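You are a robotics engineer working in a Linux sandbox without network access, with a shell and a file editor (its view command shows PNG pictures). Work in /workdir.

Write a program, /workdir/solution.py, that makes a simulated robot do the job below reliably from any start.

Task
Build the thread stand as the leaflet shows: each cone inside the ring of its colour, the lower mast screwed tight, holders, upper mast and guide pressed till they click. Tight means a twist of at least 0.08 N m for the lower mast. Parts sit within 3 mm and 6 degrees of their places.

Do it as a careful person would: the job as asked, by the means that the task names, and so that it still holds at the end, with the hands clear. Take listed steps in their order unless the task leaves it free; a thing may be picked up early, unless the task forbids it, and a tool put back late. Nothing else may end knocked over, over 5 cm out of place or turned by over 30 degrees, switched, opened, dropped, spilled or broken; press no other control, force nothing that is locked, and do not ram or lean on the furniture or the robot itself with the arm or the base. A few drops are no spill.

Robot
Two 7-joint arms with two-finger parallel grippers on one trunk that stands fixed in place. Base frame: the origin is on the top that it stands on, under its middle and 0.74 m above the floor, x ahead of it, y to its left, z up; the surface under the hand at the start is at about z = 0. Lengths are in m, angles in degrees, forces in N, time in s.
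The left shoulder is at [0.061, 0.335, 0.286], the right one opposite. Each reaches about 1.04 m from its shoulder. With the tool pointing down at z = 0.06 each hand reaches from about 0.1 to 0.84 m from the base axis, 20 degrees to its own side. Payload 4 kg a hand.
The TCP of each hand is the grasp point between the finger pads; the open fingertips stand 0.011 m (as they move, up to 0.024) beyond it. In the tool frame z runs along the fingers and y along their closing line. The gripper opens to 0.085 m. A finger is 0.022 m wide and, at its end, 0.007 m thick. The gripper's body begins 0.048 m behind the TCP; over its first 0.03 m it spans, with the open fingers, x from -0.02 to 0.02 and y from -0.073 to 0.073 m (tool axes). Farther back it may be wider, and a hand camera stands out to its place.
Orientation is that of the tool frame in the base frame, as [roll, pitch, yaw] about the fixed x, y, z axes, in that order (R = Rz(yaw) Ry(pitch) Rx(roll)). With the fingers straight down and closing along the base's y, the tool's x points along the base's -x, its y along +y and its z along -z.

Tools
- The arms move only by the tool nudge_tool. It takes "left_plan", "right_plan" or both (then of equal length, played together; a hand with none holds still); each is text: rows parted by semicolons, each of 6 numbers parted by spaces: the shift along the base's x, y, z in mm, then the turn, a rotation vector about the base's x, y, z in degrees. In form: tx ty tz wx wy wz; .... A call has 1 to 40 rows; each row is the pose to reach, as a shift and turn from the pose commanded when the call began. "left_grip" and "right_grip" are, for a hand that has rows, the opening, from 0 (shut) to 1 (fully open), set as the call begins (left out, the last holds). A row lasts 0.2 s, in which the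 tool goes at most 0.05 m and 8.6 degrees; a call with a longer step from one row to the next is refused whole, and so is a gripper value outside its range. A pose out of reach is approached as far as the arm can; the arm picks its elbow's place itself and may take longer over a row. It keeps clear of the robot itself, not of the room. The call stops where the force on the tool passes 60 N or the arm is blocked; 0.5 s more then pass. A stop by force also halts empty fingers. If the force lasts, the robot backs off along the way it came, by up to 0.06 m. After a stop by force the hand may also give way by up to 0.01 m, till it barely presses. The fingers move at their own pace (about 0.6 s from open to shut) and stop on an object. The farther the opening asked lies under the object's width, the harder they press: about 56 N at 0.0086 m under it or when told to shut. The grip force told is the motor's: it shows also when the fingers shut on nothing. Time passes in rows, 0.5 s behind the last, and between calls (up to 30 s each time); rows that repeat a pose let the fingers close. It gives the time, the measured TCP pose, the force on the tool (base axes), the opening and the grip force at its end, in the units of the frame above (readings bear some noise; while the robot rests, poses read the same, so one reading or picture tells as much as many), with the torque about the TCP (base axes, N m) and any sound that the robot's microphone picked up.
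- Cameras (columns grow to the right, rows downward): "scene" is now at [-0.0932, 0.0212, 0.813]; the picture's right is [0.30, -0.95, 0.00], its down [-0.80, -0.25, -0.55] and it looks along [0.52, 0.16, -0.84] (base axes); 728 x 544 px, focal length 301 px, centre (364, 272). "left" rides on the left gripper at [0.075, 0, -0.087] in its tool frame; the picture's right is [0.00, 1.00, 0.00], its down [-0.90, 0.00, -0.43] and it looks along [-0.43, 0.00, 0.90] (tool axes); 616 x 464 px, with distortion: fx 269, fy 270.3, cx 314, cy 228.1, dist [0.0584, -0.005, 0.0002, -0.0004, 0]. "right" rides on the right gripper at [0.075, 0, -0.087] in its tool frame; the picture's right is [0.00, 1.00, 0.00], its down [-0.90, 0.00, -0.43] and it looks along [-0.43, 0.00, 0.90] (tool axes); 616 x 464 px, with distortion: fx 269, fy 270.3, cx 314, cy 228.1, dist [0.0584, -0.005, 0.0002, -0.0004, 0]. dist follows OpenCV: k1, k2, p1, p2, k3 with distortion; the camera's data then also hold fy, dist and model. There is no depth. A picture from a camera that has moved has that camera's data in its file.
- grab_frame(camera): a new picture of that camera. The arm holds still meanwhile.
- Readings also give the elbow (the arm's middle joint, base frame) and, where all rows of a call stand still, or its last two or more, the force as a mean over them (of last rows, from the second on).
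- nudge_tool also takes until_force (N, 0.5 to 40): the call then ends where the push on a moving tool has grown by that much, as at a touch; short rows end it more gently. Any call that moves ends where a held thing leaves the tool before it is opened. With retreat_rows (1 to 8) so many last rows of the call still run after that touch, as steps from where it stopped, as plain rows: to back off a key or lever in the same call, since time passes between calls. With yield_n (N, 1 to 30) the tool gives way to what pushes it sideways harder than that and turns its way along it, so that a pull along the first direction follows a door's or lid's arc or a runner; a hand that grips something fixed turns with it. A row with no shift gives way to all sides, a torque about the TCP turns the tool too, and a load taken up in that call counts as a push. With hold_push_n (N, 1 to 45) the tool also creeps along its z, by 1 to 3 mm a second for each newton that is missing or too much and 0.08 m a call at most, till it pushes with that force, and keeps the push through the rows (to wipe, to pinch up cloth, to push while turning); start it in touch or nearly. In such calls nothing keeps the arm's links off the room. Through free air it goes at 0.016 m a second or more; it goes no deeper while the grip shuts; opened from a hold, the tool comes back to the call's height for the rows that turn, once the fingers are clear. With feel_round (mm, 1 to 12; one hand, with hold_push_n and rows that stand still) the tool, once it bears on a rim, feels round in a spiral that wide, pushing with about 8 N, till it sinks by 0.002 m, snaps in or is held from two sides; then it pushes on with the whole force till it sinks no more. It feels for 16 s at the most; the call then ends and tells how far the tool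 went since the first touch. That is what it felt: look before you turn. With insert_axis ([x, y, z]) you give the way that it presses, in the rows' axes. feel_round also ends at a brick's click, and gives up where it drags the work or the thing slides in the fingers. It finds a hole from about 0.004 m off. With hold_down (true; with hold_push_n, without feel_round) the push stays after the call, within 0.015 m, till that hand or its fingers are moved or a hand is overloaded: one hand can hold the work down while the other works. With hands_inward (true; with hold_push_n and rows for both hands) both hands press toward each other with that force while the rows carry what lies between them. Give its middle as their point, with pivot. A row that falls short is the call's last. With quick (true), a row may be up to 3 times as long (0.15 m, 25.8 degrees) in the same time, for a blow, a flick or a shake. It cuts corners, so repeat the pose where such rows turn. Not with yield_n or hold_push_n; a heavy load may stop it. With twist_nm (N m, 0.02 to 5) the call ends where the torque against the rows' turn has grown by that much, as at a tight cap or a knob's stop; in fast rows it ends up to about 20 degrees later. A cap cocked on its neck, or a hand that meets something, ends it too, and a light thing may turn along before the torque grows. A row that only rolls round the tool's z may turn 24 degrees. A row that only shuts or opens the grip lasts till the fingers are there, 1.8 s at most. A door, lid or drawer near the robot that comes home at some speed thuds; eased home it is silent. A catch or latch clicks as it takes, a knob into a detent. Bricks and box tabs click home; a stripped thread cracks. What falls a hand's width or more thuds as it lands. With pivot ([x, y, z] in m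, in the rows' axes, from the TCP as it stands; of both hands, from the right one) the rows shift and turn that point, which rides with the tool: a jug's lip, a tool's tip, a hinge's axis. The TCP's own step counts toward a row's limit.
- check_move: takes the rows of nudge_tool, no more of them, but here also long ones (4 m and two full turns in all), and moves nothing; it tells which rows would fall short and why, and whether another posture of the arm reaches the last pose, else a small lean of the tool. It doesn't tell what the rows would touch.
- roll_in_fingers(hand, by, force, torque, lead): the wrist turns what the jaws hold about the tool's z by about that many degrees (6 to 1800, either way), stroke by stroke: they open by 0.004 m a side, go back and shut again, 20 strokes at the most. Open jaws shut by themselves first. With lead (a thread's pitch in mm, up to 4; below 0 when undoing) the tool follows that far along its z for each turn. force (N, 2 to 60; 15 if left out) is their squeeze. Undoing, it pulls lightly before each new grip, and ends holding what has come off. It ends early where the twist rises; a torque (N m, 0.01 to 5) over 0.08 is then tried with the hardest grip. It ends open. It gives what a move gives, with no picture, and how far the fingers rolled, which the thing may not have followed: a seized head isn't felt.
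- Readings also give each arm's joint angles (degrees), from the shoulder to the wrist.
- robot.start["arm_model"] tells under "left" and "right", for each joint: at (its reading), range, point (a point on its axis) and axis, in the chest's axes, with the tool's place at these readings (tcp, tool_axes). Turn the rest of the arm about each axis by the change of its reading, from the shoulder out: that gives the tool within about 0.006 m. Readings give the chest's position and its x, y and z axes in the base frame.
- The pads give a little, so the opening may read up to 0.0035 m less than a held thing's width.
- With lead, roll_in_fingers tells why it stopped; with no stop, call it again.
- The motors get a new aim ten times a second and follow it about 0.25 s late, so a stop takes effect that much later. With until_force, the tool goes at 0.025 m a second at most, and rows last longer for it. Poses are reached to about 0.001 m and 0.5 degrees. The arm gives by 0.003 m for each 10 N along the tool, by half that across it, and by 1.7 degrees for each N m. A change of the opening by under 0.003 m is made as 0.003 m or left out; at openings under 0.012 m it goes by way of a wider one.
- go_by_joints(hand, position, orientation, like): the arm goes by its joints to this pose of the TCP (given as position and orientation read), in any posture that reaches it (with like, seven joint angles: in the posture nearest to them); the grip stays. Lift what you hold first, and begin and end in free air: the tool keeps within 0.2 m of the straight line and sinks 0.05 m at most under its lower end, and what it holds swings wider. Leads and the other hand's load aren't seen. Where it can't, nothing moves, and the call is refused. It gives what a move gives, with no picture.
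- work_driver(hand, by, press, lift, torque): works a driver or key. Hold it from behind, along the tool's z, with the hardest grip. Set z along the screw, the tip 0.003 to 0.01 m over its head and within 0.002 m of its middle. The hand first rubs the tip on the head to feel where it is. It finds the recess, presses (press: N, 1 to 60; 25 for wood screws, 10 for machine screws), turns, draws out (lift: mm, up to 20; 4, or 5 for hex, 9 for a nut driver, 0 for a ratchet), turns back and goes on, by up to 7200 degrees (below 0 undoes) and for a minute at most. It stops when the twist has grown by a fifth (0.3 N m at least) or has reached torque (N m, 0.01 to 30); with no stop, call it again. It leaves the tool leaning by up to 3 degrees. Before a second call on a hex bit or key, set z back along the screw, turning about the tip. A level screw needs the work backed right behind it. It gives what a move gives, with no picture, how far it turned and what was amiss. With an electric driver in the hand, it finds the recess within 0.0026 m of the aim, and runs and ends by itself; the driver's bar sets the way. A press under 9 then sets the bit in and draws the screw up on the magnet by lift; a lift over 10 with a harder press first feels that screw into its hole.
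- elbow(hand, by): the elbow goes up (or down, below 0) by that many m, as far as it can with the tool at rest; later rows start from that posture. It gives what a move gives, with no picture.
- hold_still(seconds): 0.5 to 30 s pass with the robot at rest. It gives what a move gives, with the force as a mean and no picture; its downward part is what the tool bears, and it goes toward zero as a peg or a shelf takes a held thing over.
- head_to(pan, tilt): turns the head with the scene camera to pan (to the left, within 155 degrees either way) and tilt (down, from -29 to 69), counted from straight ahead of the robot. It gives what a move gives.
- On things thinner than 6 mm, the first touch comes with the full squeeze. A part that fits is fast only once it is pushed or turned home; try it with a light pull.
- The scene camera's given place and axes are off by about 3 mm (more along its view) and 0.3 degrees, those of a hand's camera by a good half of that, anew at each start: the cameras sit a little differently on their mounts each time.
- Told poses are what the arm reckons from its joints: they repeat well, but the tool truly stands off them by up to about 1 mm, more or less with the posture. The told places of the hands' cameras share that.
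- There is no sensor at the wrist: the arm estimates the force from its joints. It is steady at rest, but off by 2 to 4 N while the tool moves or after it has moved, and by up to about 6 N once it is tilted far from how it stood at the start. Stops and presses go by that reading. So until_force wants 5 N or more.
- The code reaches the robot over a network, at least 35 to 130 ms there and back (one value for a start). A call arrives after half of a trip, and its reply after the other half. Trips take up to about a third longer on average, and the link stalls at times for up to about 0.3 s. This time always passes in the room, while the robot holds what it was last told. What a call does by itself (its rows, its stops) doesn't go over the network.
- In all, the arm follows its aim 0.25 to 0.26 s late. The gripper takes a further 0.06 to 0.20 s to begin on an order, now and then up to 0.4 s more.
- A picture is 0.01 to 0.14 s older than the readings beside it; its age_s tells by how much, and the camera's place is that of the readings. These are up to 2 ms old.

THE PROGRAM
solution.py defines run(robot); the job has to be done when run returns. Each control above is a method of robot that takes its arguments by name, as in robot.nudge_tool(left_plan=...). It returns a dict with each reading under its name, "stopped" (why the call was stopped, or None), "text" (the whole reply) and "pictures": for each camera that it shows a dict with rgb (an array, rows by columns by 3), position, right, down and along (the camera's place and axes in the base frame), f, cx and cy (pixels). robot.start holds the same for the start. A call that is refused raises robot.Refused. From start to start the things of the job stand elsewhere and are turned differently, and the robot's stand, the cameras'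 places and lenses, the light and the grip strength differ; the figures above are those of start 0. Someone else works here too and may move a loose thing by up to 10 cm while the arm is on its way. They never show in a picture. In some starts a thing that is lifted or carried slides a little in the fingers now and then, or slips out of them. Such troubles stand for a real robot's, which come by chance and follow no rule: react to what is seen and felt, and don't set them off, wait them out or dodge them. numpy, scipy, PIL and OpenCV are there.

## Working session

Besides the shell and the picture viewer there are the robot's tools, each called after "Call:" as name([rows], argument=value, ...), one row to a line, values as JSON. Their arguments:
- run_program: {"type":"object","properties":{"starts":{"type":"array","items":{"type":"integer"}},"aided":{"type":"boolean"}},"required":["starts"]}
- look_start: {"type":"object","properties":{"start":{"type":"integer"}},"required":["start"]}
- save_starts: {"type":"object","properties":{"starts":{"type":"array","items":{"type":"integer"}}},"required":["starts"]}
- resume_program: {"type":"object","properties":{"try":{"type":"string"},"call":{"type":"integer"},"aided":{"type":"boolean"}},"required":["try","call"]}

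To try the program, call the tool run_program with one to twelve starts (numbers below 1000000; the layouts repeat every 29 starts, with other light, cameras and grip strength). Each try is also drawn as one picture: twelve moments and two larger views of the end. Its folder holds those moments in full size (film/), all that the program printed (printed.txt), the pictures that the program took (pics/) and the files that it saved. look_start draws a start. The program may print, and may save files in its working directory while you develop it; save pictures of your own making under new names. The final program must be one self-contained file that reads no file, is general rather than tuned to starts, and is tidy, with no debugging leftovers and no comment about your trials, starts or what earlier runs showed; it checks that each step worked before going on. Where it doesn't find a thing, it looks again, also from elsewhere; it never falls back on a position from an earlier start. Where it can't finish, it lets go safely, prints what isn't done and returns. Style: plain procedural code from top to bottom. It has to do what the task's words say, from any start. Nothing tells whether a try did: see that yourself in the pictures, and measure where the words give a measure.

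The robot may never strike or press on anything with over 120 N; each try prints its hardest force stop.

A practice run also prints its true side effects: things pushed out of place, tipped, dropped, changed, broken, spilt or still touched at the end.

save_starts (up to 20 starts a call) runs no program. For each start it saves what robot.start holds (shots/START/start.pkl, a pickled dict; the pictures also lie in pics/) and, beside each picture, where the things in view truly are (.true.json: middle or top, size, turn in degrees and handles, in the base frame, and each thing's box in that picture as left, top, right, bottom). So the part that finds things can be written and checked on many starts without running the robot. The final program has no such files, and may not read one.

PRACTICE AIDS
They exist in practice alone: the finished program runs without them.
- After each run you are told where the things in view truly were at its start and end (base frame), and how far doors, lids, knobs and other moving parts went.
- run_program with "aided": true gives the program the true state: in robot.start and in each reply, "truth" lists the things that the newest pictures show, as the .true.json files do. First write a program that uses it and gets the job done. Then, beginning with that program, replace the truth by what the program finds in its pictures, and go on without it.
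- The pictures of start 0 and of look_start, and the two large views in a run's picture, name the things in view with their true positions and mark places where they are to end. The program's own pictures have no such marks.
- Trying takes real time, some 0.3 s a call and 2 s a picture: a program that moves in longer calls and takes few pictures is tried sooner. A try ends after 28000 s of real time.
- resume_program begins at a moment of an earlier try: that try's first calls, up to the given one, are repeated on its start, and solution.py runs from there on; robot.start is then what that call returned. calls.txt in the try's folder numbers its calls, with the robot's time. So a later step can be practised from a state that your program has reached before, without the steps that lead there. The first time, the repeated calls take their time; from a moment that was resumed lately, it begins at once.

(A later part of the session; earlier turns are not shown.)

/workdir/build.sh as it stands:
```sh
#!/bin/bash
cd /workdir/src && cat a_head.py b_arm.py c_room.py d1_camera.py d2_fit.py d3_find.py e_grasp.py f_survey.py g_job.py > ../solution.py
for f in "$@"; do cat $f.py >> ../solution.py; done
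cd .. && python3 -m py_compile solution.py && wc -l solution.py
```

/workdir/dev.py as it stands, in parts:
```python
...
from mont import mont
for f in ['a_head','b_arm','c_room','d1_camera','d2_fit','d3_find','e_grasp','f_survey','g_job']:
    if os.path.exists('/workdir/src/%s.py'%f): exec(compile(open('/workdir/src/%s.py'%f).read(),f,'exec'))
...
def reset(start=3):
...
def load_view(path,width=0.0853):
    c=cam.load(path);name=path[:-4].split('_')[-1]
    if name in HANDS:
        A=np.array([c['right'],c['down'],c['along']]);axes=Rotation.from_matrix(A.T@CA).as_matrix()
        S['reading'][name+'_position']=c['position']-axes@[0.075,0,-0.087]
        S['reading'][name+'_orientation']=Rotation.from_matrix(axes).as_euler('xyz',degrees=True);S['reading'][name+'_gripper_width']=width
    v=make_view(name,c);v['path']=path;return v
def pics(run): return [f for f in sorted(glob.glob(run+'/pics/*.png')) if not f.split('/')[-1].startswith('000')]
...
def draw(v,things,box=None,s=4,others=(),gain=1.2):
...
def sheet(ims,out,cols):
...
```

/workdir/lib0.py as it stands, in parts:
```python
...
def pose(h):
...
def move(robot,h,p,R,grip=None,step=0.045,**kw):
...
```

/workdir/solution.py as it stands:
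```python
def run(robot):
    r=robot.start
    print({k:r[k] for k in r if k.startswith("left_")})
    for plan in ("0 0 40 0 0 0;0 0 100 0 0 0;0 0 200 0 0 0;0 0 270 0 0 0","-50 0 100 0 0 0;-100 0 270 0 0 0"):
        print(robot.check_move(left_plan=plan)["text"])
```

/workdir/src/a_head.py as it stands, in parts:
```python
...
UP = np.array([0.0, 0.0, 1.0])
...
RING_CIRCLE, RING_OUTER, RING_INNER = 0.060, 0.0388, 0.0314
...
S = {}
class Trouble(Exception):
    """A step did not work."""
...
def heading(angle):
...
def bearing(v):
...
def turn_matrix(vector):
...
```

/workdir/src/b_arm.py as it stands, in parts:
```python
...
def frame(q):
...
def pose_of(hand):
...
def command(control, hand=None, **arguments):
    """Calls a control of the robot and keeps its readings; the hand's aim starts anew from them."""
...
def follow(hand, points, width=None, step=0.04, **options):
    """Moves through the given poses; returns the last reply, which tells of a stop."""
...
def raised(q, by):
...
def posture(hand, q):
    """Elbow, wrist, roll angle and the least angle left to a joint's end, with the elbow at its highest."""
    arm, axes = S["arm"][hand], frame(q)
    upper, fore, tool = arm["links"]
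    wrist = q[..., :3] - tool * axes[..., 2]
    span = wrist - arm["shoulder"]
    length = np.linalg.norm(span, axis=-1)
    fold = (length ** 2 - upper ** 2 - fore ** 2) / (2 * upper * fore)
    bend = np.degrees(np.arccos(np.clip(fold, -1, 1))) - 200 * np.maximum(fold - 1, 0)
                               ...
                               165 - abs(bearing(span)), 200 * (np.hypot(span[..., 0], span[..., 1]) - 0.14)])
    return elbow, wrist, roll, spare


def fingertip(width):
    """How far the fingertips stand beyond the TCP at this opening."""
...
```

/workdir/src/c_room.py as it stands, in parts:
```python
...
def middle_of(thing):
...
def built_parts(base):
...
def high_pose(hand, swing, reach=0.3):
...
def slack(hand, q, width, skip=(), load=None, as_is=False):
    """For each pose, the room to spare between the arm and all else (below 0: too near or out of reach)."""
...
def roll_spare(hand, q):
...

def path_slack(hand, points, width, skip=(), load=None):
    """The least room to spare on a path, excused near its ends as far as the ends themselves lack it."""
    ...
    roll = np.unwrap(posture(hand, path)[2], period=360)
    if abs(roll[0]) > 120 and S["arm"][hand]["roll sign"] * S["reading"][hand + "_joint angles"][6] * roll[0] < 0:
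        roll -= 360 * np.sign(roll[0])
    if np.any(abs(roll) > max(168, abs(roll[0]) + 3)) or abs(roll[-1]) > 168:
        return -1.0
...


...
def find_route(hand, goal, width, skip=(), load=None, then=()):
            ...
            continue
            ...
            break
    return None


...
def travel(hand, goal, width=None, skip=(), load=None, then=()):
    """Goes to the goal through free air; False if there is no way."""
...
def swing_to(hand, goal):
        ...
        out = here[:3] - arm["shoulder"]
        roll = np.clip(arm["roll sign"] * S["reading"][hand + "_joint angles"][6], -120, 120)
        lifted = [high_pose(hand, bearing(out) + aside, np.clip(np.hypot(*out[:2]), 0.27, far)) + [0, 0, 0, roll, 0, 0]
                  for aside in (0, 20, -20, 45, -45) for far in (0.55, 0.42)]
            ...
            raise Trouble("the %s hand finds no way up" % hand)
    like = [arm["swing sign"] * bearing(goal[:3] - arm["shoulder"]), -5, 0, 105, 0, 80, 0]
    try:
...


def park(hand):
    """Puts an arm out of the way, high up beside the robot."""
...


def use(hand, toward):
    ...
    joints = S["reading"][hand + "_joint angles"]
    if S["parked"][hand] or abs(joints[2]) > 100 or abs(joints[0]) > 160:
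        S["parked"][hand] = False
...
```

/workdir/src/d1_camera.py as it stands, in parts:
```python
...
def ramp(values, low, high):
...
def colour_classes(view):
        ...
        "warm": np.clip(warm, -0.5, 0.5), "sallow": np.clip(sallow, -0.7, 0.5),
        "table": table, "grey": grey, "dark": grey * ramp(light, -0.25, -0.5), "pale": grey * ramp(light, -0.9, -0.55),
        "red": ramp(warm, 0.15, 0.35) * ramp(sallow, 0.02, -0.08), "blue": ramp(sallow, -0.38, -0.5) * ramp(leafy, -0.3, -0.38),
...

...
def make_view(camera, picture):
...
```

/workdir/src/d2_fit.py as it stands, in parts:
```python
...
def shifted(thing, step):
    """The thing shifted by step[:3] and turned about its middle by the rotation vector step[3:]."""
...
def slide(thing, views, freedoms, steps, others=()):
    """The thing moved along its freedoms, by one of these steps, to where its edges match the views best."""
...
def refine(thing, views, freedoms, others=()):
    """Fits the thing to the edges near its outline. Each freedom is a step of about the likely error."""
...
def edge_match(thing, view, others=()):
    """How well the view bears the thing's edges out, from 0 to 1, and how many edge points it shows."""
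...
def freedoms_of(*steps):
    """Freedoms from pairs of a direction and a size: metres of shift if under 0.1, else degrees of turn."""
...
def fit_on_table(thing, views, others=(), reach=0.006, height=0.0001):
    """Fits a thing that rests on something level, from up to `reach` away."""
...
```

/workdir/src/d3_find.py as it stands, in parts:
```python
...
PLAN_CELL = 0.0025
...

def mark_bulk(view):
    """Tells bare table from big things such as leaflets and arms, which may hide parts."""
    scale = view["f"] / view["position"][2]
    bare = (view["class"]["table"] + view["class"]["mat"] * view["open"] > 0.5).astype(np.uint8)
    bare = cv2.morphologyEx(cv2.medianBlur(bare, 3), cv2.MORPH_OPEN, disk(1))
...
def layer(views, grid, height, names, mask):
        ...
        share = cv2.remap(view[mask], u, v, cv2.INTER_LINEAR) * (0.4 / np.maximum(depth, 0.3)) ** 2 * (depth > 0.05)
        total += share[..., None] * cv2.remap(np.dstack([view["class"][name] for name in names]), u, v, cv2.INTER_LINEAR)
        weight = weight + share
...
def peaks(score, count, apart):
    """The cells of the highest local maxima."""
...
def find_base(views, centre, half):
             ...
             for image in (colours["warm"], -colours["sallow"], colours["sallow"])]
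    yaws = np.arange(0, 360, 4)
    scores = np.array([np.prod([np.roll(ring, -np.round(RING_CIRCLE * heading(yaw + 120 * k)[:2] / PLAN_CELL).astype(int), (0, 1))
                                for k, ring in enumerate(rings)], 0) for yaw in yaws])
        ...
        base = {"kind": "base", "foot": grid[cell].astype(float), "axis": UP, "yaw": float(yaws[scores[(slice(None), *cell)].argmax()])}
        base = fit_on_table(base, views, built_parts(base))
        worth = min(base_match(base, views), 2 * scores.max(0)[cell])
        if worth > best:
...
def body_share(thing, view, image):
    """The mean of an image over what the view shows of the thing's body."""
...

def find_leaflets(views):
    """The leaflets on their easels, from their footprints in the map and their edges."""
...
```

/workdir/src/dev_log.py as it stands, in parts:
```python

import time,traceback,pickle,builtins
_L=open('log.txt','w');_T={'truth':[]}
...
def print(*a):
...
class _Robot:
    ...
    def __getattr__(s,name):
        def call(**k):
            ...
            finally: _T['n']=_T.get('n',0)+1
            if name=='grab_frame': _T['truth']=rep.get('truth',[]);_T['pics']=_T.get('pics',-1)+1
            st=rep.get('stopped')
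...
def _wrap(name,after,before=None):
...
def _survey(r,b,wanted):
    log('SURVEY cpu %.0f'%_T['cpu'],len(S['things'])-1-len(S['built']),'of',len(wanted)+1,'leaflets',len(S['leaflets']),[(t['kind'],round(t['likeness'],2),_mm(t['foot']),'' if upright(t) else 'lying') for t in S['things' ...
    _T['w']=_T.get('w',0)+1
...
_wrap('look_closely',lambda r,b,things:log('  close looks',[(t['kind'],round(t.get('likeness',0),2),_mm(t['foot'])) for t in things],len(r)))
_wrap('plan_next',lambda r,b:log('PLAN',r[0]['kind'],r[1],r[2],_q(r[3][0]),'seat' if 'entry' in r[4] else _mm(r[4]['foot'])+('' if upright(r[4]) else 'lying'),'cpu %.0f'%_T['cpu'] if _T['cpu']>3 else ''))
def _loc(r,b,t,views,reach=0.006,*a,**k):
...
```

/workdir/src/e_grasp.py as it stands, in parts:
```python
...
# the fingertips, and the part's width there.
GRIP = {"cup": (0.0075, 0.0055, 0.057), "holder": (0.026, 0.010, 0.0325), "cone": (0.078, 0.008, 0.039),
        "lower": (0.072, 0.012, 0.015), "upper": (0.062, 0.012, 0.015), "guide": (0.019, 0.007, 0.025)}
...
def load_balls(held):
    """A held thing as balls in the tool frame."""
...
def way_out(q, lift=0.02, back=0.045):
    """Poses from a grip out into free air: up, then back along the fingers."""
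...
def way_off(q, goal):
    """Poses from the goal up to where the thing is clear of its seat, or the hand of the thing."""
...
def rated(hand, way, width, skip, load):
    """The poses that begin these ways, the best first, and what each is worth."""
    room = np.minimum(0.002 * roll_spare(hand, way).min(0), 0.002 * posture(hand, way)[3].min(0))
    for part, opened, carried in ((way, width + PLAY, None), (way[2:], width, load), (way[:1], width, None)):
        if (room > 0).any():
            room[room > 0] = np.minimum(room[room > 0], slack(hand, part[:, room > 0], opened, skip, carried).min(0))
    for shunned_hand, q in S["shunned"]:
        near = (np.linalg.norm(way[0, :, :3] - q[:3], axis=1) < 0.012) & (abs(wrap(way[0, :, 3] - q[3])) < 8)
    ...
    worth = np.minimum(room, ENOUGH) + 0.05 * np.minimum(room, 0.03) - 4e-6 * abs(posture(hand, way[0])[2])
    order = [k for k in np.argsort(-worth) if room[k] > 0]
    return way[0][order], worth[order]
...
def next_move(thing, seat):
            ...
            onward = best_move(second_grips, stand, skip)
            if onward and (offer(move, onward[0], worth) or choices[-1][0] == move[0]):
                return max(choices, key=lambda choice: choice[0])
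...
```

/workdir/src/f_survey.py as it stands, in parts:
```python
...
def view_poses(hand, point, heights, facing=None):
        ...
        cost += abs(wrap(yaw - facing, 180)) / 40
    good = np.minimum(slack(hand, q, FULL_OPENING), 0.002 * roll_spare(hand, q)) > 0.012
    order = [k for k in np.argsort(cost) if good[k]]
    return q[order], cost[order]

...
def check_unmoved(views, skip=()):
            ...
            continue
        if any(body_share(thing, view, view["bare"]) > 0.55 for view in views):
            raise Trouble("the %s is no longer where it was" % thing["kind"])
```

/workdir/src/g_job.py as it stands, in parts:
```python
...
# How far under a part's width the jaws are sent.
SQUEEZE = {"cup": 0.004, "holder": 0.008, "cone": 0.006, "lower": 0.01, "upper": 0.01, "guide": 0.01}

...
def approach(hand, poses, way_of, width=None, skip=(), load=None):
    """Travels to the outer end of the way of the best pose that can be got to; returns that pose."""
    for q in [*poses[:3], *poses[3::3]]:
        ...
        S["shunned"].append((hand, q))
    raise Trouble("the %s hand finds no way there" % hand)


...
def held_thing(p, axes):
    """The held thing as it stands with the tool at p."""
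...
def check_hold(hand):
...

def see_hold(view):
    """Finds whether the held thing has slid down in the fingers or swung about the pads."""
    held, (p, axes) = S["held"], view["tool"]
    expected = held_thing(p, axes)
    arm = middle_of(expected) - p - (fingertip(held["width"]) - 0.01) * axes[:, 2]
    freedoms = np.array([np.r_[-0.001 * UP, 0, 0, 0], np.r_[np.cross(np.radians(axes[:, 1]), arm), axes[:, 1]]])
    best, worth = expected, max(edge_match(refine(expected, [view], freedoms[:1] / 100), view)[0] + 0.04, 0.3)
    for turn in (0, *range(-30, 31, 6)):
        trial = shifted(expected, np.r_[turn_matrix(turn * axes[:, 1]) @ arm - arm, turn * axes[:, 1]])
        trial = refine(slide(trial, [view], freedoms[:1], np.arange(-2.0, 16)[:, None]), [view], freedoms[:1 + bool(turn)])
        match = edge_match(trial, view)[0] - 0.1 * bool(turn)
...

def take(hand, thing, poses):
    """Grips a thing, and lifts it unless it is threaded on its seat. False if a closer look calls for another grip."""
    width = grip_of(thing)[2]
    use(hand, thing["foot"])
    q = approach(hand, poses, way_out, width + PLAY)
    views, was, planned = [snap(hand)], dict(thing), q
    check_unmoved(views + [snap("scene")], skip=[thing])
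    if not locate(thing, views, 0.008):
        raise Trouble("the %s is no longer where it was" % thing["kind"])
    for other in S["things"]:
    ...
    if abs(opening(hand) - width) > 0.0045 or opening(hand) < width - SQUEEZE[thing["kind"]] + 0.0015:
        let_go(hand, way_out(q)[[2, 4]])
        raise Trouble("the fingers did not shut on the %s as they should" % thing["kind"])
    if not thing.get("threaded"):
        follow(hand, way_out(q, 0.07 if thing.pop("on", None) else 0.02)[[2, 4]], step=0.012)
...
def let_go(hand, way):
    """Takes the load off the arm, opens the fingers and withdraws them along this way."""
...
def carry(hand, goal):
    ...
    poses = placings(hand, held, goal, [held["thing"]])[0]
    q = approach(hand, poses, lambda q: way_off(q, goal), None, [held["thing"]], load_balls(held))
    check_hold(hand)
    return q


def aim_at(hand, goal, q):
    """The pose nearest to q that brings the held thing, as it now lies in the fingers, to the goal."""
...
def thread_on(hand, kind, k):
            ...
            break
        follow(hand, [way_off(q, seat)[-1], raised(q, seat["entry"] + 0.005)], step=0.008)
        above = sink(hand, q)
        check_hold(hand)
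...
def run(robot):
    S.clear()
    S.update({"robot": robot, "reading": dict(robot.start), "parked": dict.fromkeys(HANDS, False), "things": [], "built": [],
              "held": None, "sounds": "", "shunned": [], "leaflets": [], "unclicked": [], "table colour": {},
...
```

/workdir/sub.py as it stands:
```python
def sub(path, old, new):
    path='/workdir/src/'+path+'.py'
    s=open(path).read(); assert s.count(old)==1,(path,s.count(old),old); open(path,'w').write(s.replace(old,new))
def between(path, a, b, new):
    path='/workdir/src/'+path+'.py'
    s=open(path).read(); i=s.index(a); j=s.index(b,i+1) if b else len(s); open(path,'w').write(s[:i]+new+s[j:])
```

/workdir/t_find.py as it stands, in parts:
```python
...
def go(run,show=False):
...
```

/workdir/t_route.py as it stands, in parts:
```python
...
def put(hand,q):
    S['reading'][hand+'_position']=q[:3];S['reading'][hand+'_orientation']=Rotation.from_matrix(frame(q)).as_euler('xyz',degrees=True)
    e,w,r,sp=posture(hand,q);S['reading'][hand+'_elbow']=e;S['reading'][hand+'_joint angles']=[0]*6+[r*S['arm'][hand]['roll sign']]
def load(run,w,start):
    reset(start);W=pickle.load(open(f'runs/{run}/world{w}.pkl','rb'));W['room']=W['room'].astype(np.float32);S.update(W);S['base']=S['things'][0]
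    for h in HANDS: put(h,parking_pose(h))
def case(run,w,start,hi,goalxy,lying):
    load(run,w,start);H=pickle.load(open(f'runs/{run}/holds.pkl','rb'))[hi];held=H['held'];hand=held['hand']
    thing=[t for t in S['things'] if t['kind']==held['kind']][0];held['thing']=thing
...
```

```bash
cd /workdir && grep -A3 -B3 "not between" runs/016_start5/log.txt runs/016_start11/log.txt | sed 's/^runs[^ ]*log.txt.//' | cut -c1-150; echo; python3 - <<'EOF'
import re,glob
for f in sorted(glob.glob('/workdir/runs/01[46]*/log.txt')):
    kind=''
    for l in open(f):
        m=re.search(r'PLAN (\w+)',l)
        if m: kind=m.group(1)
        m=re.search(r'hold (\S+) w(\S+) F(\d+) d\[(\S+) (\S+)\] (\S+) e\[(\S+) (\S+) (\S+)\]( y\S+)?( tilt (\d+)/(\d+))?',l)
        if m:
            v=[float(m.group(i)) for i in (4,5,6,7,8,9)]
            dt=abs(float(m.group(12))-float(m.group(13))) if m.group(12) else 0
            if abs(v[0])+abs(v[1])>0.5 or abs(v[5])>2.5 or max(abs(v[3]),abs(v[4]))>4.5 or dt>3: print(f[14:25],kind,l.strip()[:110])
EOF
```

```text
 704 #294   locate cone True 0.85 d[-0.7 -1.8 -0.0] e[0.2 -0.2 -0.3]
 707 #296   locate cone True 0.78 d[-0.6 -0.3 0.1] e[-0.5 -0.5 -0.2]
 712 #299    * nudge_tool stopped in row 6 (right hand): the held thing left the tool; the commanded pose is now the measured one  
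 714 #299 PRINT Trouble: the cone is not between the fingers
 784 #330 SURVEY cpu 9 6 of 6 leaflets 2 []
 784 #330 PLAN cone 1 right [242 110 92](70 0 0) seat 
 818 #338   locate cone True 0.86 d[-0.8 -1.3 0.0] e[0.6 0.1 -0.3]
--
 947 #387   locate cone True 0.81 d[-0.7 -1.2 0.0] e[-0.5 0.5 -0.2]
 950 #389   locate cone True 0.80 d[-0.0 -0.3 0.1] e[-0.5 0.2 -0.1]
 955 #392    * nudge_tool stopped in row 6 (right hand): the held thing left the tool; the commanded pose is now the measured one  
 957 #392 PRINT Trouble: the cone is not between the fingers
1021 #422 SURVEY cpu 7 4 of 4 leaflets 2 []
1021 #422 PLAN cone 2 right [152 193 91](80 -9 0) seat 
1053 #430   locate cone True 0.81 d[-1.2 -0.8 0.0] e[0.1 0.5 -0.3]
--
 201 #89   locate lower True 0.68 d[0.5 0.7 -0.0] e[-1.2 2.4 -0.7]
 205 #91   locate lower True 0.71 d[0.2 -0.2 -0.0] e[-1.0 2.2 -0.7]
 210 #94    * nudge_tool stopped in row 6 (right hand): the held thing left the tool; the commanded pose is now the measured one  
 212 #94 PRINT Trouble: the lower is not between the fingers
 293 #128   SEATED lower 0 0.08 h4.3 t0 False truth e[-147.8 116.9 15.5]
 293 #128 SURVEY cpu 8 13 of 13 leaflets 2 [('holder', 0.54, '[95 -19 0]', '')]
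 293 #128 PLAN lower 0 right [449 -248 84](10 0 0) seat 

014_start0/ lower 236 #116   hold 0.44 w14.9 F48 d[-6.8 -0.9] -5.1 e[-0.0 0.0 -4.1] tilt 5/1
014_start0/ guide 809 #394   hold 0.55 w25.9 F52 d[-2.5 4.3] 0.0 e[0.2 -0.0 -4.5] y0
014_start1/ lower 121 #57   hold 0.63 w14.9 F41 d[-6.4 -1.2] -5.3 e[-1.6 -1.0 -2.6] tilt 5/1
016_start10 lower 367 #161   hold 0.67 w14.7 F48 d[-6.1 3.5] 0.0 e[-0.3 0.7 -2.7] tilt 0/1
016_start11 lower 182 #79   hold 0.55 w14.8 F51 d[0.0 0.0] 0.0 e[-1.2 1.3 2.7]
016_start12 lower 111 #53   hold 0.36 w14.8 F35 d[-0.0 0.0] 0.0 e[-3.5 1.1 -3.5] tilt 96/93
016_start5/ lower 107 #54   hold 0.37 w14.8 F42 d[0.0 0.0] -0.0 e[3.0 1.6 -2.8] tilt 95/93
016_start5/ lower 118 #58   hold 0.53 w14.8 F40 d[-2.3 1.3] 0.0 e[-3.1 1.3 -6.1] tilt 0/2
016_start5/ holder 494 #192   hold 0.63 w36.0 F49 d[-1.8 0.9] -3.9 e[-1.2 -0.3 -0.6] y-0 tilt 4/0
016_start5/ holder 497 #195   hold 0.45 w36.0 F49 d[-0.0 0.0] 0.0 e[0.3 -1.0 -1.2] y0 tilt 0/4
016_start8/ lower 392 #174   hold 0.43 w14.7 F35 d[19.6 15.3] 28.6 e[-6.1 -1.2 3.4] tilt 63/94
016_start8/ lower 400 #177   hold 0.03 w14.7 F34 d[-0.0 0.0] -0.0 e[0.7 0.3 6.8] tilt 0/31
016_start8/ lower 405 #180   hold 0.03 w14.7 F35 d[0.0 0.0] 0.0 e[-0.3 0.2 7.0] tilt 0/31
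016_start8/ lower 610 #268   hold 0.25 w14.5 F37 d[-0.0 0.0] 0.0 e[1.3 -0.6 3.7]
```

```bash
cd /workdir && for s in 6 9 12; do echo "== $s"; tail -2 runs/016_start$s/log.txt | cut -c1-150; tail -2 runs/016_start$s/printed.txt; done; free -m; nproc; for r in 016_start5 016_start11; do echo == $r; grep -E "PLAN|hold " runs/$r/log.txt | awk '/PLAN/{printf "\n%s %s: ", $1,$4} /  hold /{match($0,/e\[[^]]*\]/); printf "%s ", substr($0,RSTART,RLENGTH)}'; done
```

```text
== 6
 100 #50   close looks [('lower', 0.53, '[456 -316 10]'), ('holder', 0.49, '[217 101 -0]')] 4
 100 #50   SEATED lower 0 0.12 h-3.4 t0 True truth e[-91.1 252.3 55.0] tilt 0/93
== 9
 102 #46   close looks [('lower', 0.59, '[350 -26 12]')] 2
== 12
 111 #53   hold 0.36 w14.8 F35 d[-0.0 0.0] 0.0 e[-3.5 1.1 -3.5] tilt 96/93
 111 #53 PRINT Trouble: the right hand finds no way there
111 Trouble: the right hand finds no way there
               total        used        free      shared  buff/cache   available
Mem:            3984         323        3573          13         310        3661
Swap:              0           0           0
2
== 016_start5

87 lower: e[3.0 1.6 -2.8] e[-3.1 1.3 -6.1] 
128 lower: e[1.3 0.0 0.7] e[0.4 -1.0 -0.5] 
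281 cup: 
354 cup: e[1.2 -1.5 0.8] e[0.3 0.2 -0.4] 
405 cup: e[0.8 -0.8 0.5] e[1.2 0.2 -0.2] 
434 cup: e[1.6 -0.2 -0.0] e[1.4 -0.5 -0.2] 
462 holder: e[-1.2 -0.3 -0.6] e[0.3 -1.0 -1.2] 
513 holder: 
596 holder: e[3.2 -1.4 0.3] e[2.4 -1.9 0.2] 
646 holder: e[3.1 0.9 1.1] e[3.3 -0.8 0.5] 
682 cone: 
784 cone: e[-0.3 -0.3 -1.1] e[-0.6 0.1 -0.1] 
860 cone: e[-0.9 -1.6 -0.2] e[3.1 0.1 1.6] 
926 cone: 
1021 cone: e[0.3 0.3 0.7] e[0.3 -0.1 -0.5] 
1082 upper: e[0.8 -2.0 -0.1] e[2.1 -0.9 0.4] 
1133 guide: e[2.7 -0.6 -0.0] e[2.5 -2.5 0.1] == 016_start11

98 lower: e[0.0 -0.3 -1.9] e[0.1 -0.5 -1.5] 
163 lower: e[0.5 0.8 1.0] e[-1.2 1.3 2.7] 
193 lower: 
293 lower: e[-0.1 0.5 0.0] e[-0.1 -0.3 -1.0] 
454 cup: e[-0.1 -0.0 -0.5] e[-0.3 0.0 -0.4] 
507 cup: e[-0.2 0.0 -0.4] e[0.0 -0.7 -0.3] 
538 cup: e[-0.3 1.1 0.7] e[-0.7 0.8 0.2] 
587 holder: e[0.6 0.3 -0.3] e[-0.0 -0.1 -1.1] 
625 holder: e[0.4 0.7 0.3] e[0.9 -0.1 -0.7] 
666 holder: 
791 holder: 
935 holder: 
1064 holder: 
1191 holder: 
1641 holder: 
1801 holder: 
```

```bash
cd /workdir && cat > t_hold.py <<'EOF'
from dev import *
import collections
def scores(expected,view,held):
    p,axes=view['tool']
    arm = middle_of(expected) - p - (fingertip(held["width"]) - 0.01) * axes[:, 2]
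    freedoms = np.array([np.r_[-0.001 * UP, 0, 0, 0], np.r_[np.cross(np.radians(axes[:, 1]), arm), axes[:, 1]]])
    base=edge_match(refine(expected, [view], freedoms[:1] / 100), view)[0];out=[]
    for turn in (0, *range(-30, 31, 6)):
        trial = shifted(expected, np.r_[turn_matrix(turn * axes[:, 1]) @ arm - arm, turn * axes[:, 1]])
        trial = refine(slide(trial, [view], freedoms[:1], np.arange(-2.0, 16)[:, None]), [view], freedoms[:1 + bool(turn)])
        out.append((edge_match(trial,view)[0],np.linalg.norm(trial['foot']-expected['foot']),turn))
    return base,out[0],max([o for o in out[1:] if o[1]>0.002 and o[2]] or [(0,0,0)])
R=collections.defaultdict(list)
for run in sorted(glob.glob('runs/01[46]_*')):
    if not os.path.exists(run+'/holds.pkl'): continue
    reset(int(run.split('start')[1]));P=[f for f in pics(run)]
    for H in pickle.load(open(run+'/holds.pkl','rb')):
        S['mount']=H['mount'];S['held']=held=H['held']
        v=load_view(P[H['pic']],H['width'])
        if np.linalg.norm(v['tool'][0]-H['tool'][0])>0.002: print('mismatch');continue
        e=held_thing(*v['tool'])
        a=scores(e,v,held);b=scores({**e,'foot':e['foot']+0.006*UP},v,held)
        R[held['kind']].append((a[0],a[1][0]-a[0] if a[1][1]>0.002 else 0,a[2][0]-a[0],b[1][0],b[1][0]-b[0],1000*b[1][1]))
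for k,r in R.items():
    r=np.array(r);print(k,len(r))
    for name,c in zip(('match','false slide gain','false swing gain','true slide match','true slide gain','found mm'),r.T): print('   %-17s'%name,np.percentile(c,[0,10,50,90,100]).round(2))
EOF
OMP_NUM_THREADS=1 python3 t_hold.py 2>&1 | tail -45
```

```text
lower 54
   match             [0.07 0.2  0.42 0.59 0.66]
   false slide gain  [0.   0.   0.   0.   0.17]
   false swing gain  [-0.24 -0.13 -0.03  0.16  0.37]
   true slide match  [0.07 0.27 0.45 0.62 0.72]
   true slide gain   [-0.01  0.04  0.22  0.32  0.48]
   found mm          [ 1.42  4.2   5.72  6.76 10.75]
cup 54
   match             [0.27 0.41 0.63 0.77 0.86]
   false slide gain  [0. 0. 0. 0. 0.]
   false swing gain  [-0.34 -0.29 -0.12  0.12  0.29]
   true slide match  [0.48 0.57 0.67 0.78 0.88]
   true slide gain   [0.36 0.43 0.56 0.69 0.77]
   found mm          [4.33 5.1  5.84 6.5  6.77]
holder 48
   match             [0.25 0.36 0.54 0.73 0.79]
   false slide gain  [0. 0. 0. 0. 0.]
   false swing gain  [-0.52 -0.3  -0.06  0.09  0.19]
   true slide match  [0.24 0.45 0.6  0.78 0.82]
   true slide gain   [0.11 0.21 0.34 0.46 0.51]
   found mm          [4.39 4.87 5.84 6.77 7.45]
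cone 42
   match             [0.27 0.35 0.48 0.68 0.76]
   false slide gain  [-0.03  0.    0.    0.    0.  ]
   false swing gain  [-0.29 -0.24 -0.06  0.04  0.09]
   true slide match  [0.26 0.35 0.64 0.73 0.77]
   true slide gain   [0.04 0.12 0.26 0.38 0.46]
   found mm          [2.81 4.27 5.24 6.34 7.58]
upper 12
   match             [0.47 0.47 0.61 0.74 0.75]
   false slide gain  [0. 0. 0. 0. 0.]
   false swing gain  [-0.25 -0.16 -0.01  0.17  0.22]
   true slide match  [0.59 0.63 0.68 0.76 0.77]
   true slide gain   [0.18 0.18 0.23 0.34 0.35]
   found mm          [4.54 4.56 5.13 6.18 6.23]
guide 14
   match             [0.56 0.57 0.6  0.65 0.69]
   false slide gain  [0. 0. 0. 0. 0.]
   false swing gain  [-0.25 -0.22 -0.15 -0.04  0.02]
   true slide match  [0.56 0.57 0.62 0.68 0.72]
   true slide gain   [0.23 0.25 0.39 0.45 0.5 ]
   found mm          [5.01 5.04 5.7  6.24 6.31]
```

```bash
cd /workdir && cat > /tmp/t.py <<'EOF'
import sys; sys.path.insert(0,'/workdir')
from t_route import *
import re
ims=[]
for run,w,start,key in [('014_start2',1,2,'holder'),('016_start10',1,10,'holder'),('016_start8',1,8,'holder'),('016_start5',2,5,'guide')]:
    load(run,w,start)
    n=[int(re.search(r'#(\d+)',l).group(1)) for l in open(f'runs/{run}/log.txt') if key+' is no longer' in l][0]
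    calls=[l.split() for l in open(f'runs/{run}/calls.txt')]
    idx=[int(c[0]) for c in calls if len(c)>3 and c[3]=='grab_frame'].index(n)
    P=pics(f'runs/{run}')
    for f in P[idx-1:idx+1]:
        v=load_view(f,0.06)
        for t in S['things']:
            if t['kind']==key:
                b=body_share(t,v,v['bare'])
                if b>0.5:
                    print(run,f[-16:],t['foot'],round(b,2),edge_match(t,v),np.linalg.norm(v['position']-t['foot']).round(2))
                    ims.append(cv2.resize(draw(v,[t],s=8,gain=1.0),(300,300)))
    W2=pickle.load(open(f'runs/{run}/world{w+1}.pkl','rb'))
    print([ (t['foot'].round(3),round(min(np.linalg.norm(t['foot']-o['foot']) for o in W2['things'] if o['kind']==key),3)) for t in S['things'] if t['kind']==key])
sheet(ims,'tmp/x.png',4)
EOF
python3 /tmp/t.py
```

```text
014_start2 ics/176_left.png [ 0.5585  0.4545 -0.    ] 0.53 (0.6306699082877119, 325) 0.26
[(array([ 0.695,  0.389, -0.   ]), np.float64(0.001)), (array([ 0.476,  0.469, -0.   ]), np.float64(0.001)), (array([ 0.559,  0.455, -0.   ]), np.float64(0.001))]
016_start10 cs/077_right.png [ 0.1449 -0.079  -0.    ] 0.62 (0.5044665736034732, 264) 0.27
016_start10 cs/077_right.png [0.1494 0.1196 0.    ] 0.52 (0.47070069582334195, 273) 0.26
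[(array([ 0.145, -0.079, -0.   ]), np.float64(0.0)), (array([0.41 , 0.117, 0.   ]), np.float64(0.001)), (array([0.149, 0.12 , 0.   ]), np.float64(0.001))]
[(array([ 0.56 ,  0.459, -0.   ]), np.float64(0.001)), (array([ 0.427,  0.421, -0.   ]), np.float64(0.0)), (array([0.673, 0.397, 0.   ]), np.float64(0.001))]
016_start5 cs/242_scene.png [ 0.7747  0.5049 -0.    ] 0.69 (0.25984341164199853, 90) 1.28
[(array([ 0.775,  0.505, -0.   ]), np.float64(0.004))]
```

View /workdir/tmp/x.png

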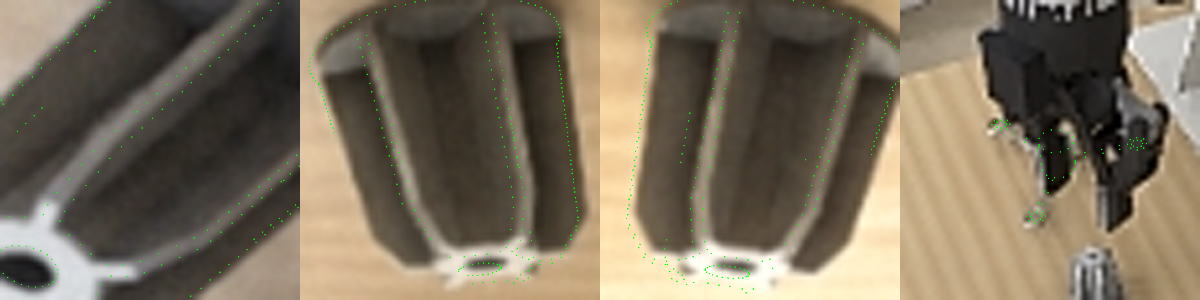

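```bash
cd /workdir && cat > /tmp/t.py <<'EOF'
import sys; sys.path.insert(0,'/workdir')
from t_route import *
run='016_start11';load(run,1,11)
calls=[l.split() for l in open(f'runs/{run}/calls.txt')]
g=[int(c[0]) for c in calls if len(c)>3 and c[3]=='grab_frame'];P=pics(f'runs/{run}')
for n,f in zip(g,P):
    if 590<n<620:
        v=load_view(f);h=v['camera']
        print(n,h,pose_of(h).round(2) if h in HANDS else '',posture(h,pose_of(h))[2:] if h in HANDS else '')
print([' '.join(c) for c in calls if c[0].isdigit() and 602<int(c[0])<616]);print(S['arm'])
EOF
python3 /tmp/t.py; cat t_find.py | head -40
```

```text
591 right [  0.4   -0.59   0.33 -75.1  -12.25  -0.03] (np.float64(-46.59074342840954), np.float64(45.20742254529729))
594 right [  0.65  -0.44   0.33 -45.17 -12.15   0.11] (np.float64(-39.24842875955148), np.float64(34.146807638585))
597 right [  0.7   -0.18   0.33   0.14 -22.23   0.16] (np.float64(-16.77639777194541), np.float64(45.93770203913204))
600 right [  0.65   0.07   0.33  29.86 -22.17  -0.01] (np.float64(-5.449026191443867), np.float64(28.883082798297977))
604 right [ -0.16  -0.09   0.33 164.96 -12.12   0.17] (np.float64(41.50122785851101), np.float64(26.36178243525328))
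608 scene  
612 left [  0.26  -0.1    0.33 -30.28 -12.12   0.18] (np.float64(42.98171675198242), np.float64(43.51333340059631))
615 left [  0.03  -0.15   0.33 194.82 -12.21   0.08] (np.float64(-80.6703159767762), np.float64(34.16698977426729))
['603 1540.3 s nudge_tool', '604 1540.7 s grab_frame', '605 1541.3 s check_move', '606 1542.8 s nudge_tool', '607 1553.6 s go_by_joints', '608 1554.0 s grab_frame', '609 1562.6 s go_by_joints', '610 1563.0 s check_move', '611 1565.7 s nudge_tool', '612 1566.1 s grab_frame', '613 1566.8 s check_move', '614 1572.3 s nudge_tool', '615 1572.7 s grab_frame']
{'left': {'shoulder': array([0.0603, 0.3301, 0.2858]), 'swing sign': np.float64(-1.0), 'roll sign': np.float64(-1.0), 'links': [np.float64(0.420788784498454), np.float64(0.3144389665461715), np.float64(0.309500080775437)]}, 'right': {'shoulder': array([ 0.0601, -0.3299,  0.2858]), 'swing sign': np.float64(1.0), 'roll sign': np.float64(1.0), 'links': [np.float64(0.420876171808377), np.float64(0.31439607807105546), np.float64(0.30950210015450946)]}}
exec(open('dev.py').read())
WANT=[{'kind':k} for k in ['block','lower','upper','guide']+['cup']*3+['holder']*3]+[{'kind':'cone','colour':c} for c in COLOURS]
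NAMES={'cup':'cone cup','holder':'cone holder','lower':'lower mast','upper':'upper mast','guide':'thread guide','cone':'thread cone','base':'stand base','block':'peg block'}
def err(t,tr):
    c=[x for x in tr if (t.get('colour','')+' '+NAMES[t['kind']]).strip() in x['name']]
    m=t['foot']+t['axis']*length_of(t['kind'])/2
    if t['kind']=='guide': c=[{**x,'centre':np.array(x['centre'])-0.015*heading(x['yaw']-90)} for x in c]
    n=2 if t['kind'] in('base','block') else 3
    return 1000*min([np.linalg.norm((m-x['centre'])[:n]) for x in c]+[9])
def go(run,show=False):
    start=int(run.split('start')[-1]);reset(start)
    log=json.load(open(run+'/truth.json'));tr={}
    tr=[x for l in log[1:] for x in l if 'size' in x]
    t0=time.time();views=[load_view(p) for p in pics(run)]
    b=find_base(views[:1],(0.35,0),0.6)
    b=S['base']=find_base(views,b['foot'] if b else (0.35,0),0.15 if b else 0.6)
    calibrate(views)
    found,doubts=find_things(views,WANT,b['foot'],0.6)
    S['things']=[b]+found;map_room(views,True)
    share={}
    for t in found:
        sh=[body_share(t,v,v['bare']) for v in views]
        if max(sh)>0.3 and t['kind'] not in('block',): share[t['kind']]=(round(sh[0],2),round(max(sh[1:]),2))
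    print(run[5:],len(found),'%.0fs'%(time.time()-t0),end='')
    L=[x for x in tr if 'leaflet' in x['name']]
    for l in S['leaflets']:
        x=min(L,key=lambda x:np.linalg.norm(l['foot'][:2]-x['centre'][:2]));d=l['foot']-x['centre']
        print('     %s %.2f along %.0f across %.0f yaw %.1f'%(x['name'][:5],l['likeness'],1000*d@heading(x['yaw']),1000*d@heading(x['yaw']+90),wrap(l['yaw']-x['yaw'])),end='')
    print()
    pickle.dump({k:S[k] for k in ('things','room','ground','mount','seen','leaflets')},open('tmp/world_%d.pkl'%start,'wb'))
    return views
if __name__=='__main__':
    for r in sys.argv[1:]: go(r)
```

```bash
cd /workdir && python3 - <<'EOF'
from sub import *
# holder width, shunning, approach
sub("e_grasp",'"holder": (0.026, 0.010, 0.0325)','"holder": (0.026, 0.010, 0.036)')
sub("g_job",'"holder": 0.008,','"holder": 0.01,')
between("g_job","def see_hold(","def take(",'''def see_hold(view):
    """Finds whether the held thing has slid down in the fingers."""
    (p, axes), down = view["tool"], freedoms_of((-UP, 0.001))
    expected = held_thing(p, axes)
    slid = refine(slide(expected, [view], down, np.arange(-2.0, 16)[:, None]), [view], down)
    if edge_match(slid, view)[0] > max(edge_match(expected, view)[0] + 0.15, 0.3) and expected["foot"][2] - slid["foot"][2] > 0.002:
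        S["held"]["foot"] = axes.T @ (slid["foot"] - p) * [1, 0, 1]


''')
sub("g_job",'''    """Travels to the outer end of the way of the best pose that can be got to; returns that pose."""''',
'''    """Travels to the outer end of the way of the best pose that can be got to; returns that pose, or None."""''')
sub("g_job",'''    raise Trouble("the %s hand finds no way there" % hand)
''','''    return None
''')
sub("g_job",'''    q = approach(hand, poses, way_out, width + PLAY)
''','''    q = approach(hand, poses, way_out, width + PLAY)
    if q is None:
        return False
''')
sub("g_job",'''False if a closer look calls for another grip.''','''False if another grip is called for.''')
sub("g_job",'''load_balls(held))
    check_hold(hand)
    return q
''','''load_balls(held))
    check_hold(hand)
    if q is None:
        raise Trouble("the %s hand finds no way to carry the %s" % (hand, held["kind"]))
    return q
''')
sub("g_job",'''        let_go(hand, way_out(q)[[2, 4]])
        raise''','''        let_go(hand, way_out(q)[[2, 4]])
        S["shunned"].append((hand, q))
        raise''')
sub("g_job",'''        follow(hand, [way_off(q, seat)[-1], raised(q, seat["entry"] + 0.005)], step=0.008)
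''','''        follow(hand, [way_off(q, seat)[-1], raised(q, seat["entry"] + 0.014)], step=0.008)
''')
# leeway
sub("b_arm",'''    return elbow, wrist, roll, spare
''','''    return elbow, wrist, roll, spare + (6 if S["held"] else 0)
''')
sub("b_arm",'''with the elbow at its highest."""''','''with the elbow at its highest.
    A move that is under way may go a little nearer to those ends than a plan may."""''')
sub("e_grasp",'''    room = np.minimum(0.002 * roll_spare(hand, way).min(0), 0.002 * posture(hand, way)[3].min(0))
''','''    room = np.minimum(0.002 * roll_spare(hand, way).min(0), 0.002 * posture(hand, way)[3].min(0))
    least = -0.001 if S["held"] else 0.0
''')
sub("e_grasp",'''        if (room > 0).any():
            room[room > 0] = np.minimum(room[room > 0], slack(hand, part[:, room > 0], opened, skip, carried).min(0))
''','''        good = room > least
        if good.any():
            room[good] = np.minimum(room[good], slack(hand, part[:, good], opened, skip, carried).min(0))
''')
sub("e_grasp",'''if room[k] > 0]''','''if room[k] > least]''')
sub("e_grasp",'''or choices[-1][0] == move[0]):''','''or choices[-1][0] > first_grips[0][3] - 0.001):''')
# roll bookkeeping
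sub("c_room",'''    if abs(roll[0]) > 120 and S["arm"][hand]["roll sign"] * S["reading"][hand + "_joint angles"][6] * roll[0] < 0:
        roll -= 360 * np.sign(roll[0])
''','''    roll += rolled(hand) - roll[0]
''')
sub("c_room",'''def path_slack(''','''def rolled(hand):
    """The present angle of the arm's last joint, counted like a posture's roll."""
    return S["arm"][hand]["roll sign"] * S["reading"][hand + "_joint angles"][6]


def path_slack(''')
sub("c_room",'''        roll = np.clip(arm["roll sign"] * S["reading"][hand + "_joint angles"][6], -120, 120)
''','''        roll = posture(hand, here)[2] + np.clip(rolled(hand), -120, 120) - rolled(hand)
''')
between("c_room",'''    like = [arm["swing sign"]''','''def park(''','''    swing = bearing(goal[:3] - arm["shoulder"])
    for _ in range(3):
        try:
            reply = command("go_by_joints", hand, position=goal[:3].tolist(), like=[float(arm["swing sign"] * swing), -5, 0, 105, 0, 80, 0],
                            orientation=Rotation.from_matrix(frame(goal)).as_euler("xyz", degrees=True).tolist())
        except S["robot"].Refused:
            travel(hand, high_pose(hand, (bearing(pose_of(hand)[:3] - arm["shoulder"]) + swing) / 2))
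            continue
        if reply["stopped"]:
            raise Trouble("the %s arm was stopped on its way: %s" % (hand, reply["stopped"]))
        return
    if not travel(hand, goal):
        raise Trouble("the %s arm finds no way round" % hand)


''')
sub("c_room",'''abs(joints[2]) > 100 or abs(joints[0]) > 160:''','''abs(joints[0]) > 160 or abs(joints[2]) > 100 or abs(joints[4]) > 135 or joints[5] < 0:''')
# views not behind the post
sub("f_survey",'''0.002 * roll_spare(hand, q)) > 0.012
''','''0.002 * roll_spare(hand, q)) > 0.012
    good &= np.sign(S["arm"][hand]["shoulder"][1]) * bearing(q[:, :3] - S["arm"][hand]["shoulder"]) > -90
''')
sub("f_survey",'''        if any(body_share(thing, view, view["bare"]) > 0.55 for view in views):''',
'''        if any(body_share(thing, view, view["bare"] * view["class"]["lit"]) > 0.55 and edge_match(thing, view)[0] < 0.25 for view in views):''')
sub("d1_camera",'''"table": table, "grey": grey,''','''"table": table, "lit": ramp(light, -0.55, -0.35), "grey": grey,
       ''')
# memory
sub("d1_camera",'''    mark_bulk(view)
    return view''','''    mark_bulk(view)
    del view["rgb"]
    view["class"] = {name: image.astype(np.float16) for name, image in view["class"].items()}
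    return view''')
sub("d3_find",'''cv2.remap(np.dstack([view["class"][name] for name in names]), u, v, cv2.INTER_LINEAR)''',
'''cv2.remap(np.stack([view["class"][name] for name in names], -1, dtype=np.float32), u, v, cv2.INTER_LINEAR)''')
sub("dev_log","_wrap('plan_next',lambda r,b:log('PLAN',","_wrap('travel',lambda r,b,hand,*a,**k:(S['reading'][hand+'_joint angles'][5]<8 or abs(S['reading'][hand+'_joint angles'][4])>130) and log('  WRIST',hand,r,S['reading'][hand+'_joint angles'],_q(pose_of(hand))))\n_wrap('plan_next',lambda r,b:log('PLAN',")
sub("dev_log","log('SURVEY cpu %.0f'%_T['cpu'],","log('SURVEY cpu %.0f'%_T['cpu'],'MB',resource.getrusage(0).ru_maxrss//1024,")
sub("dev_log","import time,","import resource,time,")
s=open('dev.py').read().replace("v=make_view(name,c);","v=make_view(name,c);v['rgb']=np.asarray(c['rgb'],np.float32);");open('dev.py','w').write(s)
EOF
cat > /tmp/t.py <<'EOF'
import resource,sys,os
sys.path.insert(0,'/workdir')
src=open('/workdir/t_find.py').read().replace("if __name__=='__main__':","if 0:")
exec(src)
def rss(): return resource.getrusage(0).ru_maxrss//1024
print(np.__version__,cv2.__version__,cv2.getNumThreads(),rss())
for name in ('find_base','calibrate','find_things','map_room','find_leaflets'):
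    def w(f=globals()[name],name=name):
        def g(*a,**k):
            b=rss();t=time.time();r=f(*a,**k);print(name,b,rss(),'%.1fs'%(time.time()-t));return r
        return g
    globals()[name]=w()
go(sorted(glob.glob('runs/01[01]_start4'))[-1])
EOF
python3 /tmp/t.py
```

```text
2.3.5 4.12.0 2 93
find_base 294 443 0.3s
find_base 443 443 0.6s
calibrate 443 443 0.3s
find_things 443 443 6.0s
find_leaflets 443 443 0.4s
map_room 443 443 1.1s
011_start4 13 9s     music 0.79 along 0 across 2 yaw 0.3     threa 0.77 along -1 across -1 yaw 0.4
```

```bash
cd /workdir && python3 - <<'EOF'
from sub import *
between("d3_find","    yaws = np.arange(0, 360, 4)\n","        base = fit_on_table(base, views, built_parts(base))",'''    score, yaws = np.zeros(grid.shape[:2], np.float32), np.zeros(grid.shape[:2])
    for yaw in range(0, 360, 4):
        shifts = np.round(RING_CIRCLE * heading(yaw + 120 * np.arange(3))[:, :2] / PLAN_CELL).astype(int)
        trial = np.prod([np.roll(ring, -shift, (0, 1)) for ring, shift in zip(rings, shifts)], 0)
        yaws[trial > score] = yaw
        score = np.maximum(score, trial)
    best, found = 0.45, None
    for cell in peaks(score, 5, 0.03):
        base = {"kind": "base", "foot": grid[cell].astype(float), "axis": UP, "yaw": yaws[cell]}
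''')
sub("d3_find","2 * scores.max(0)[cell])","2 * score[cell])")
sub("g_job","    S.clear()\n","    cv2.setNumThreads(1)\n    S.clear()\n")
EOF
python3 /tmp/t.py; cat t_plan.py | head -30; (OMP_NUM_THREADS=1 python3 t_plan.py 0 1 2 4 6 7 8 > tmp/p1.txt 2>&1 &  OMP_NUM_THREADS=1 python3 t_plan.py 11 16 18 20 21 22 24 27 > tmp/p2.txt 2>&1; wait); cat tmp/p1.txt tmp/p2.txt | cut -c1-260; ./build.sh dev_log
```

```text
2.3.5 4.12.0 2 93
find_base 294 298 0.2s
find_base 298 301 0.6s
calibrate 301 303 0.3s
find_things 303 396 6.0s
find_leaflets 396 396 0.4s
map_room 396 422 1.1s
011_start4 13 9s     music 0.79 along 0 across 2 yaw 0.3     threa 0.77 along -1 across -1 yaw 0.4
exec(open('dev.py').read())
def load_world(n):
    reset(n);S.update(pickle.load(open('tmp/world_%d.pkl'%n,'rb')));S['base']=S['things'][0]
def look_round(*a): print('   (look round)',end='');return []
def look_closely(*a): return []
def map_room(*a,**k): pass
def sim(n):
    load_world(n);out=[]
    for _ in range(30):
        if not left_to_do(): break
        t0=time.time()
        try: thing,k,hand,poses,goal=plan_next()
        except Trouble as e:
            out.append('FAIL %s %.0fs'%(e,time.time()-t0));kind,k=left_to_do()[0];S['built'].append((kind,k))
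            if 'no grip' in str(e):
                th=[t for t in S['things'] if same_sort(t,sort_of(kind,k)) and 'entry' not in t][0];S['things']=[t for t in S['things'] if t is not th]
            S['things'].append(seat_of(S['base'],kind,k));continue
        q=poses[0];held=in_hand(thing,q[:3],frame(q));pl,w=placings(hand,held,goal,[thing])
        g=rated(hand,way_out(poses[:1]),held['width'],[thing],load_balls(held))[1][0]
        dt=time.time()-t0
        if 'entry' not in goal or abs(q[4])>5 or min(g,w[0])<0.004: out.append('%s%s %s %+d%s>%+d %.0f/%.0f%s'%(thing['kind'],'' if 'entry' in goal else '~' if upright(goal) else '_',hand[0],q[4],'t%d'%q[5] if q[5] else '',pl[0,4],g*1000,w[0]*1000,' %.0fs'%dt if dt>4 else ''))
        if 'entry' in goal:
            S['things']=[t for t in S['things'] if t is not thing]+[seat_of(S['base'],thing['kind'],k)];S['built'].append((thing['kind'],k))
        else: thing.update(foot=goal['foot'],axis=goal['axis'],yaw=bearing(frame(pl[0])@held['mark']))
    print(n,'; '.join(out),flush=True)
if __name__=='__main__':
    for n in sys.argv[1:]: sim(int(n))
0 lower_ l +0>-1 6/7; lower~ l +35>-57 7/7; holder~ l -10>-10 7/7; guide~ l -30>-30 7/7
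1 lower~ r +35>-58 6/6; holder~ l -20>-20 7/7
2 lower_ l +20t-8>+18 6/7; lower~ l +45>-47 7/6
4 cone~ r +20>+20 7/7; lower~ r +45t8>-48 6/7
6 cone~ r +10>+10 7/7 4s; upper~ r +30>+30 6/7 5s; lower~ r +45t-8>-46 6/6; cup~ r +30>+30 7/7; cone~ r +40>+40 7/7
7 lower_ r +0t-15>+0 6/7 5s; lower~ r +27>-65 6/6
8 lower~ r +35>-57 6/7; FAIL no upper is to be seen 0s
11 lower~ r +27t-8>-65 6/6; holder~ r +40>+40 5/7
16 lower~ l -35>+56 7/7; cup~ r +30>+30 7/7; FAIL no holder is to be seen 0s; cone l -9>-9 7/7
18 lower_ r +20>+19 7/6; lower~ r +35>-57 6/6; cup~ l +20>+20 7/7; cone~ r +40>+40 7/7; FAIL no cone is to be seen 0s
20 lower~ l +45t-8>-44 6/7; cone l +9>+9 7/7; cone~ l +40>+40 5/7; guide~ l -20>-20 7/7
21 lower_ l +10>+8 6/7; lower~ l +35>-57 7/6; guide~ l -20>-20 7/7
22 lower~ l +35>-57 6/6; cone~ l +40>+40 7/7; guide~ l -20>-20 7/7
24 lower_ r +0>-2 7/7; lower~ r +35>-57 6/6; cup~ l +30>+30 7/7; cup l +9>+9 7/6; cone~ l +40>+40 7/7
27 upper~ r +0>+0 6/7 6s; lower~ l -35>+53 6/6; cup~ r +30>+30 7/7
2041 solution.py
```

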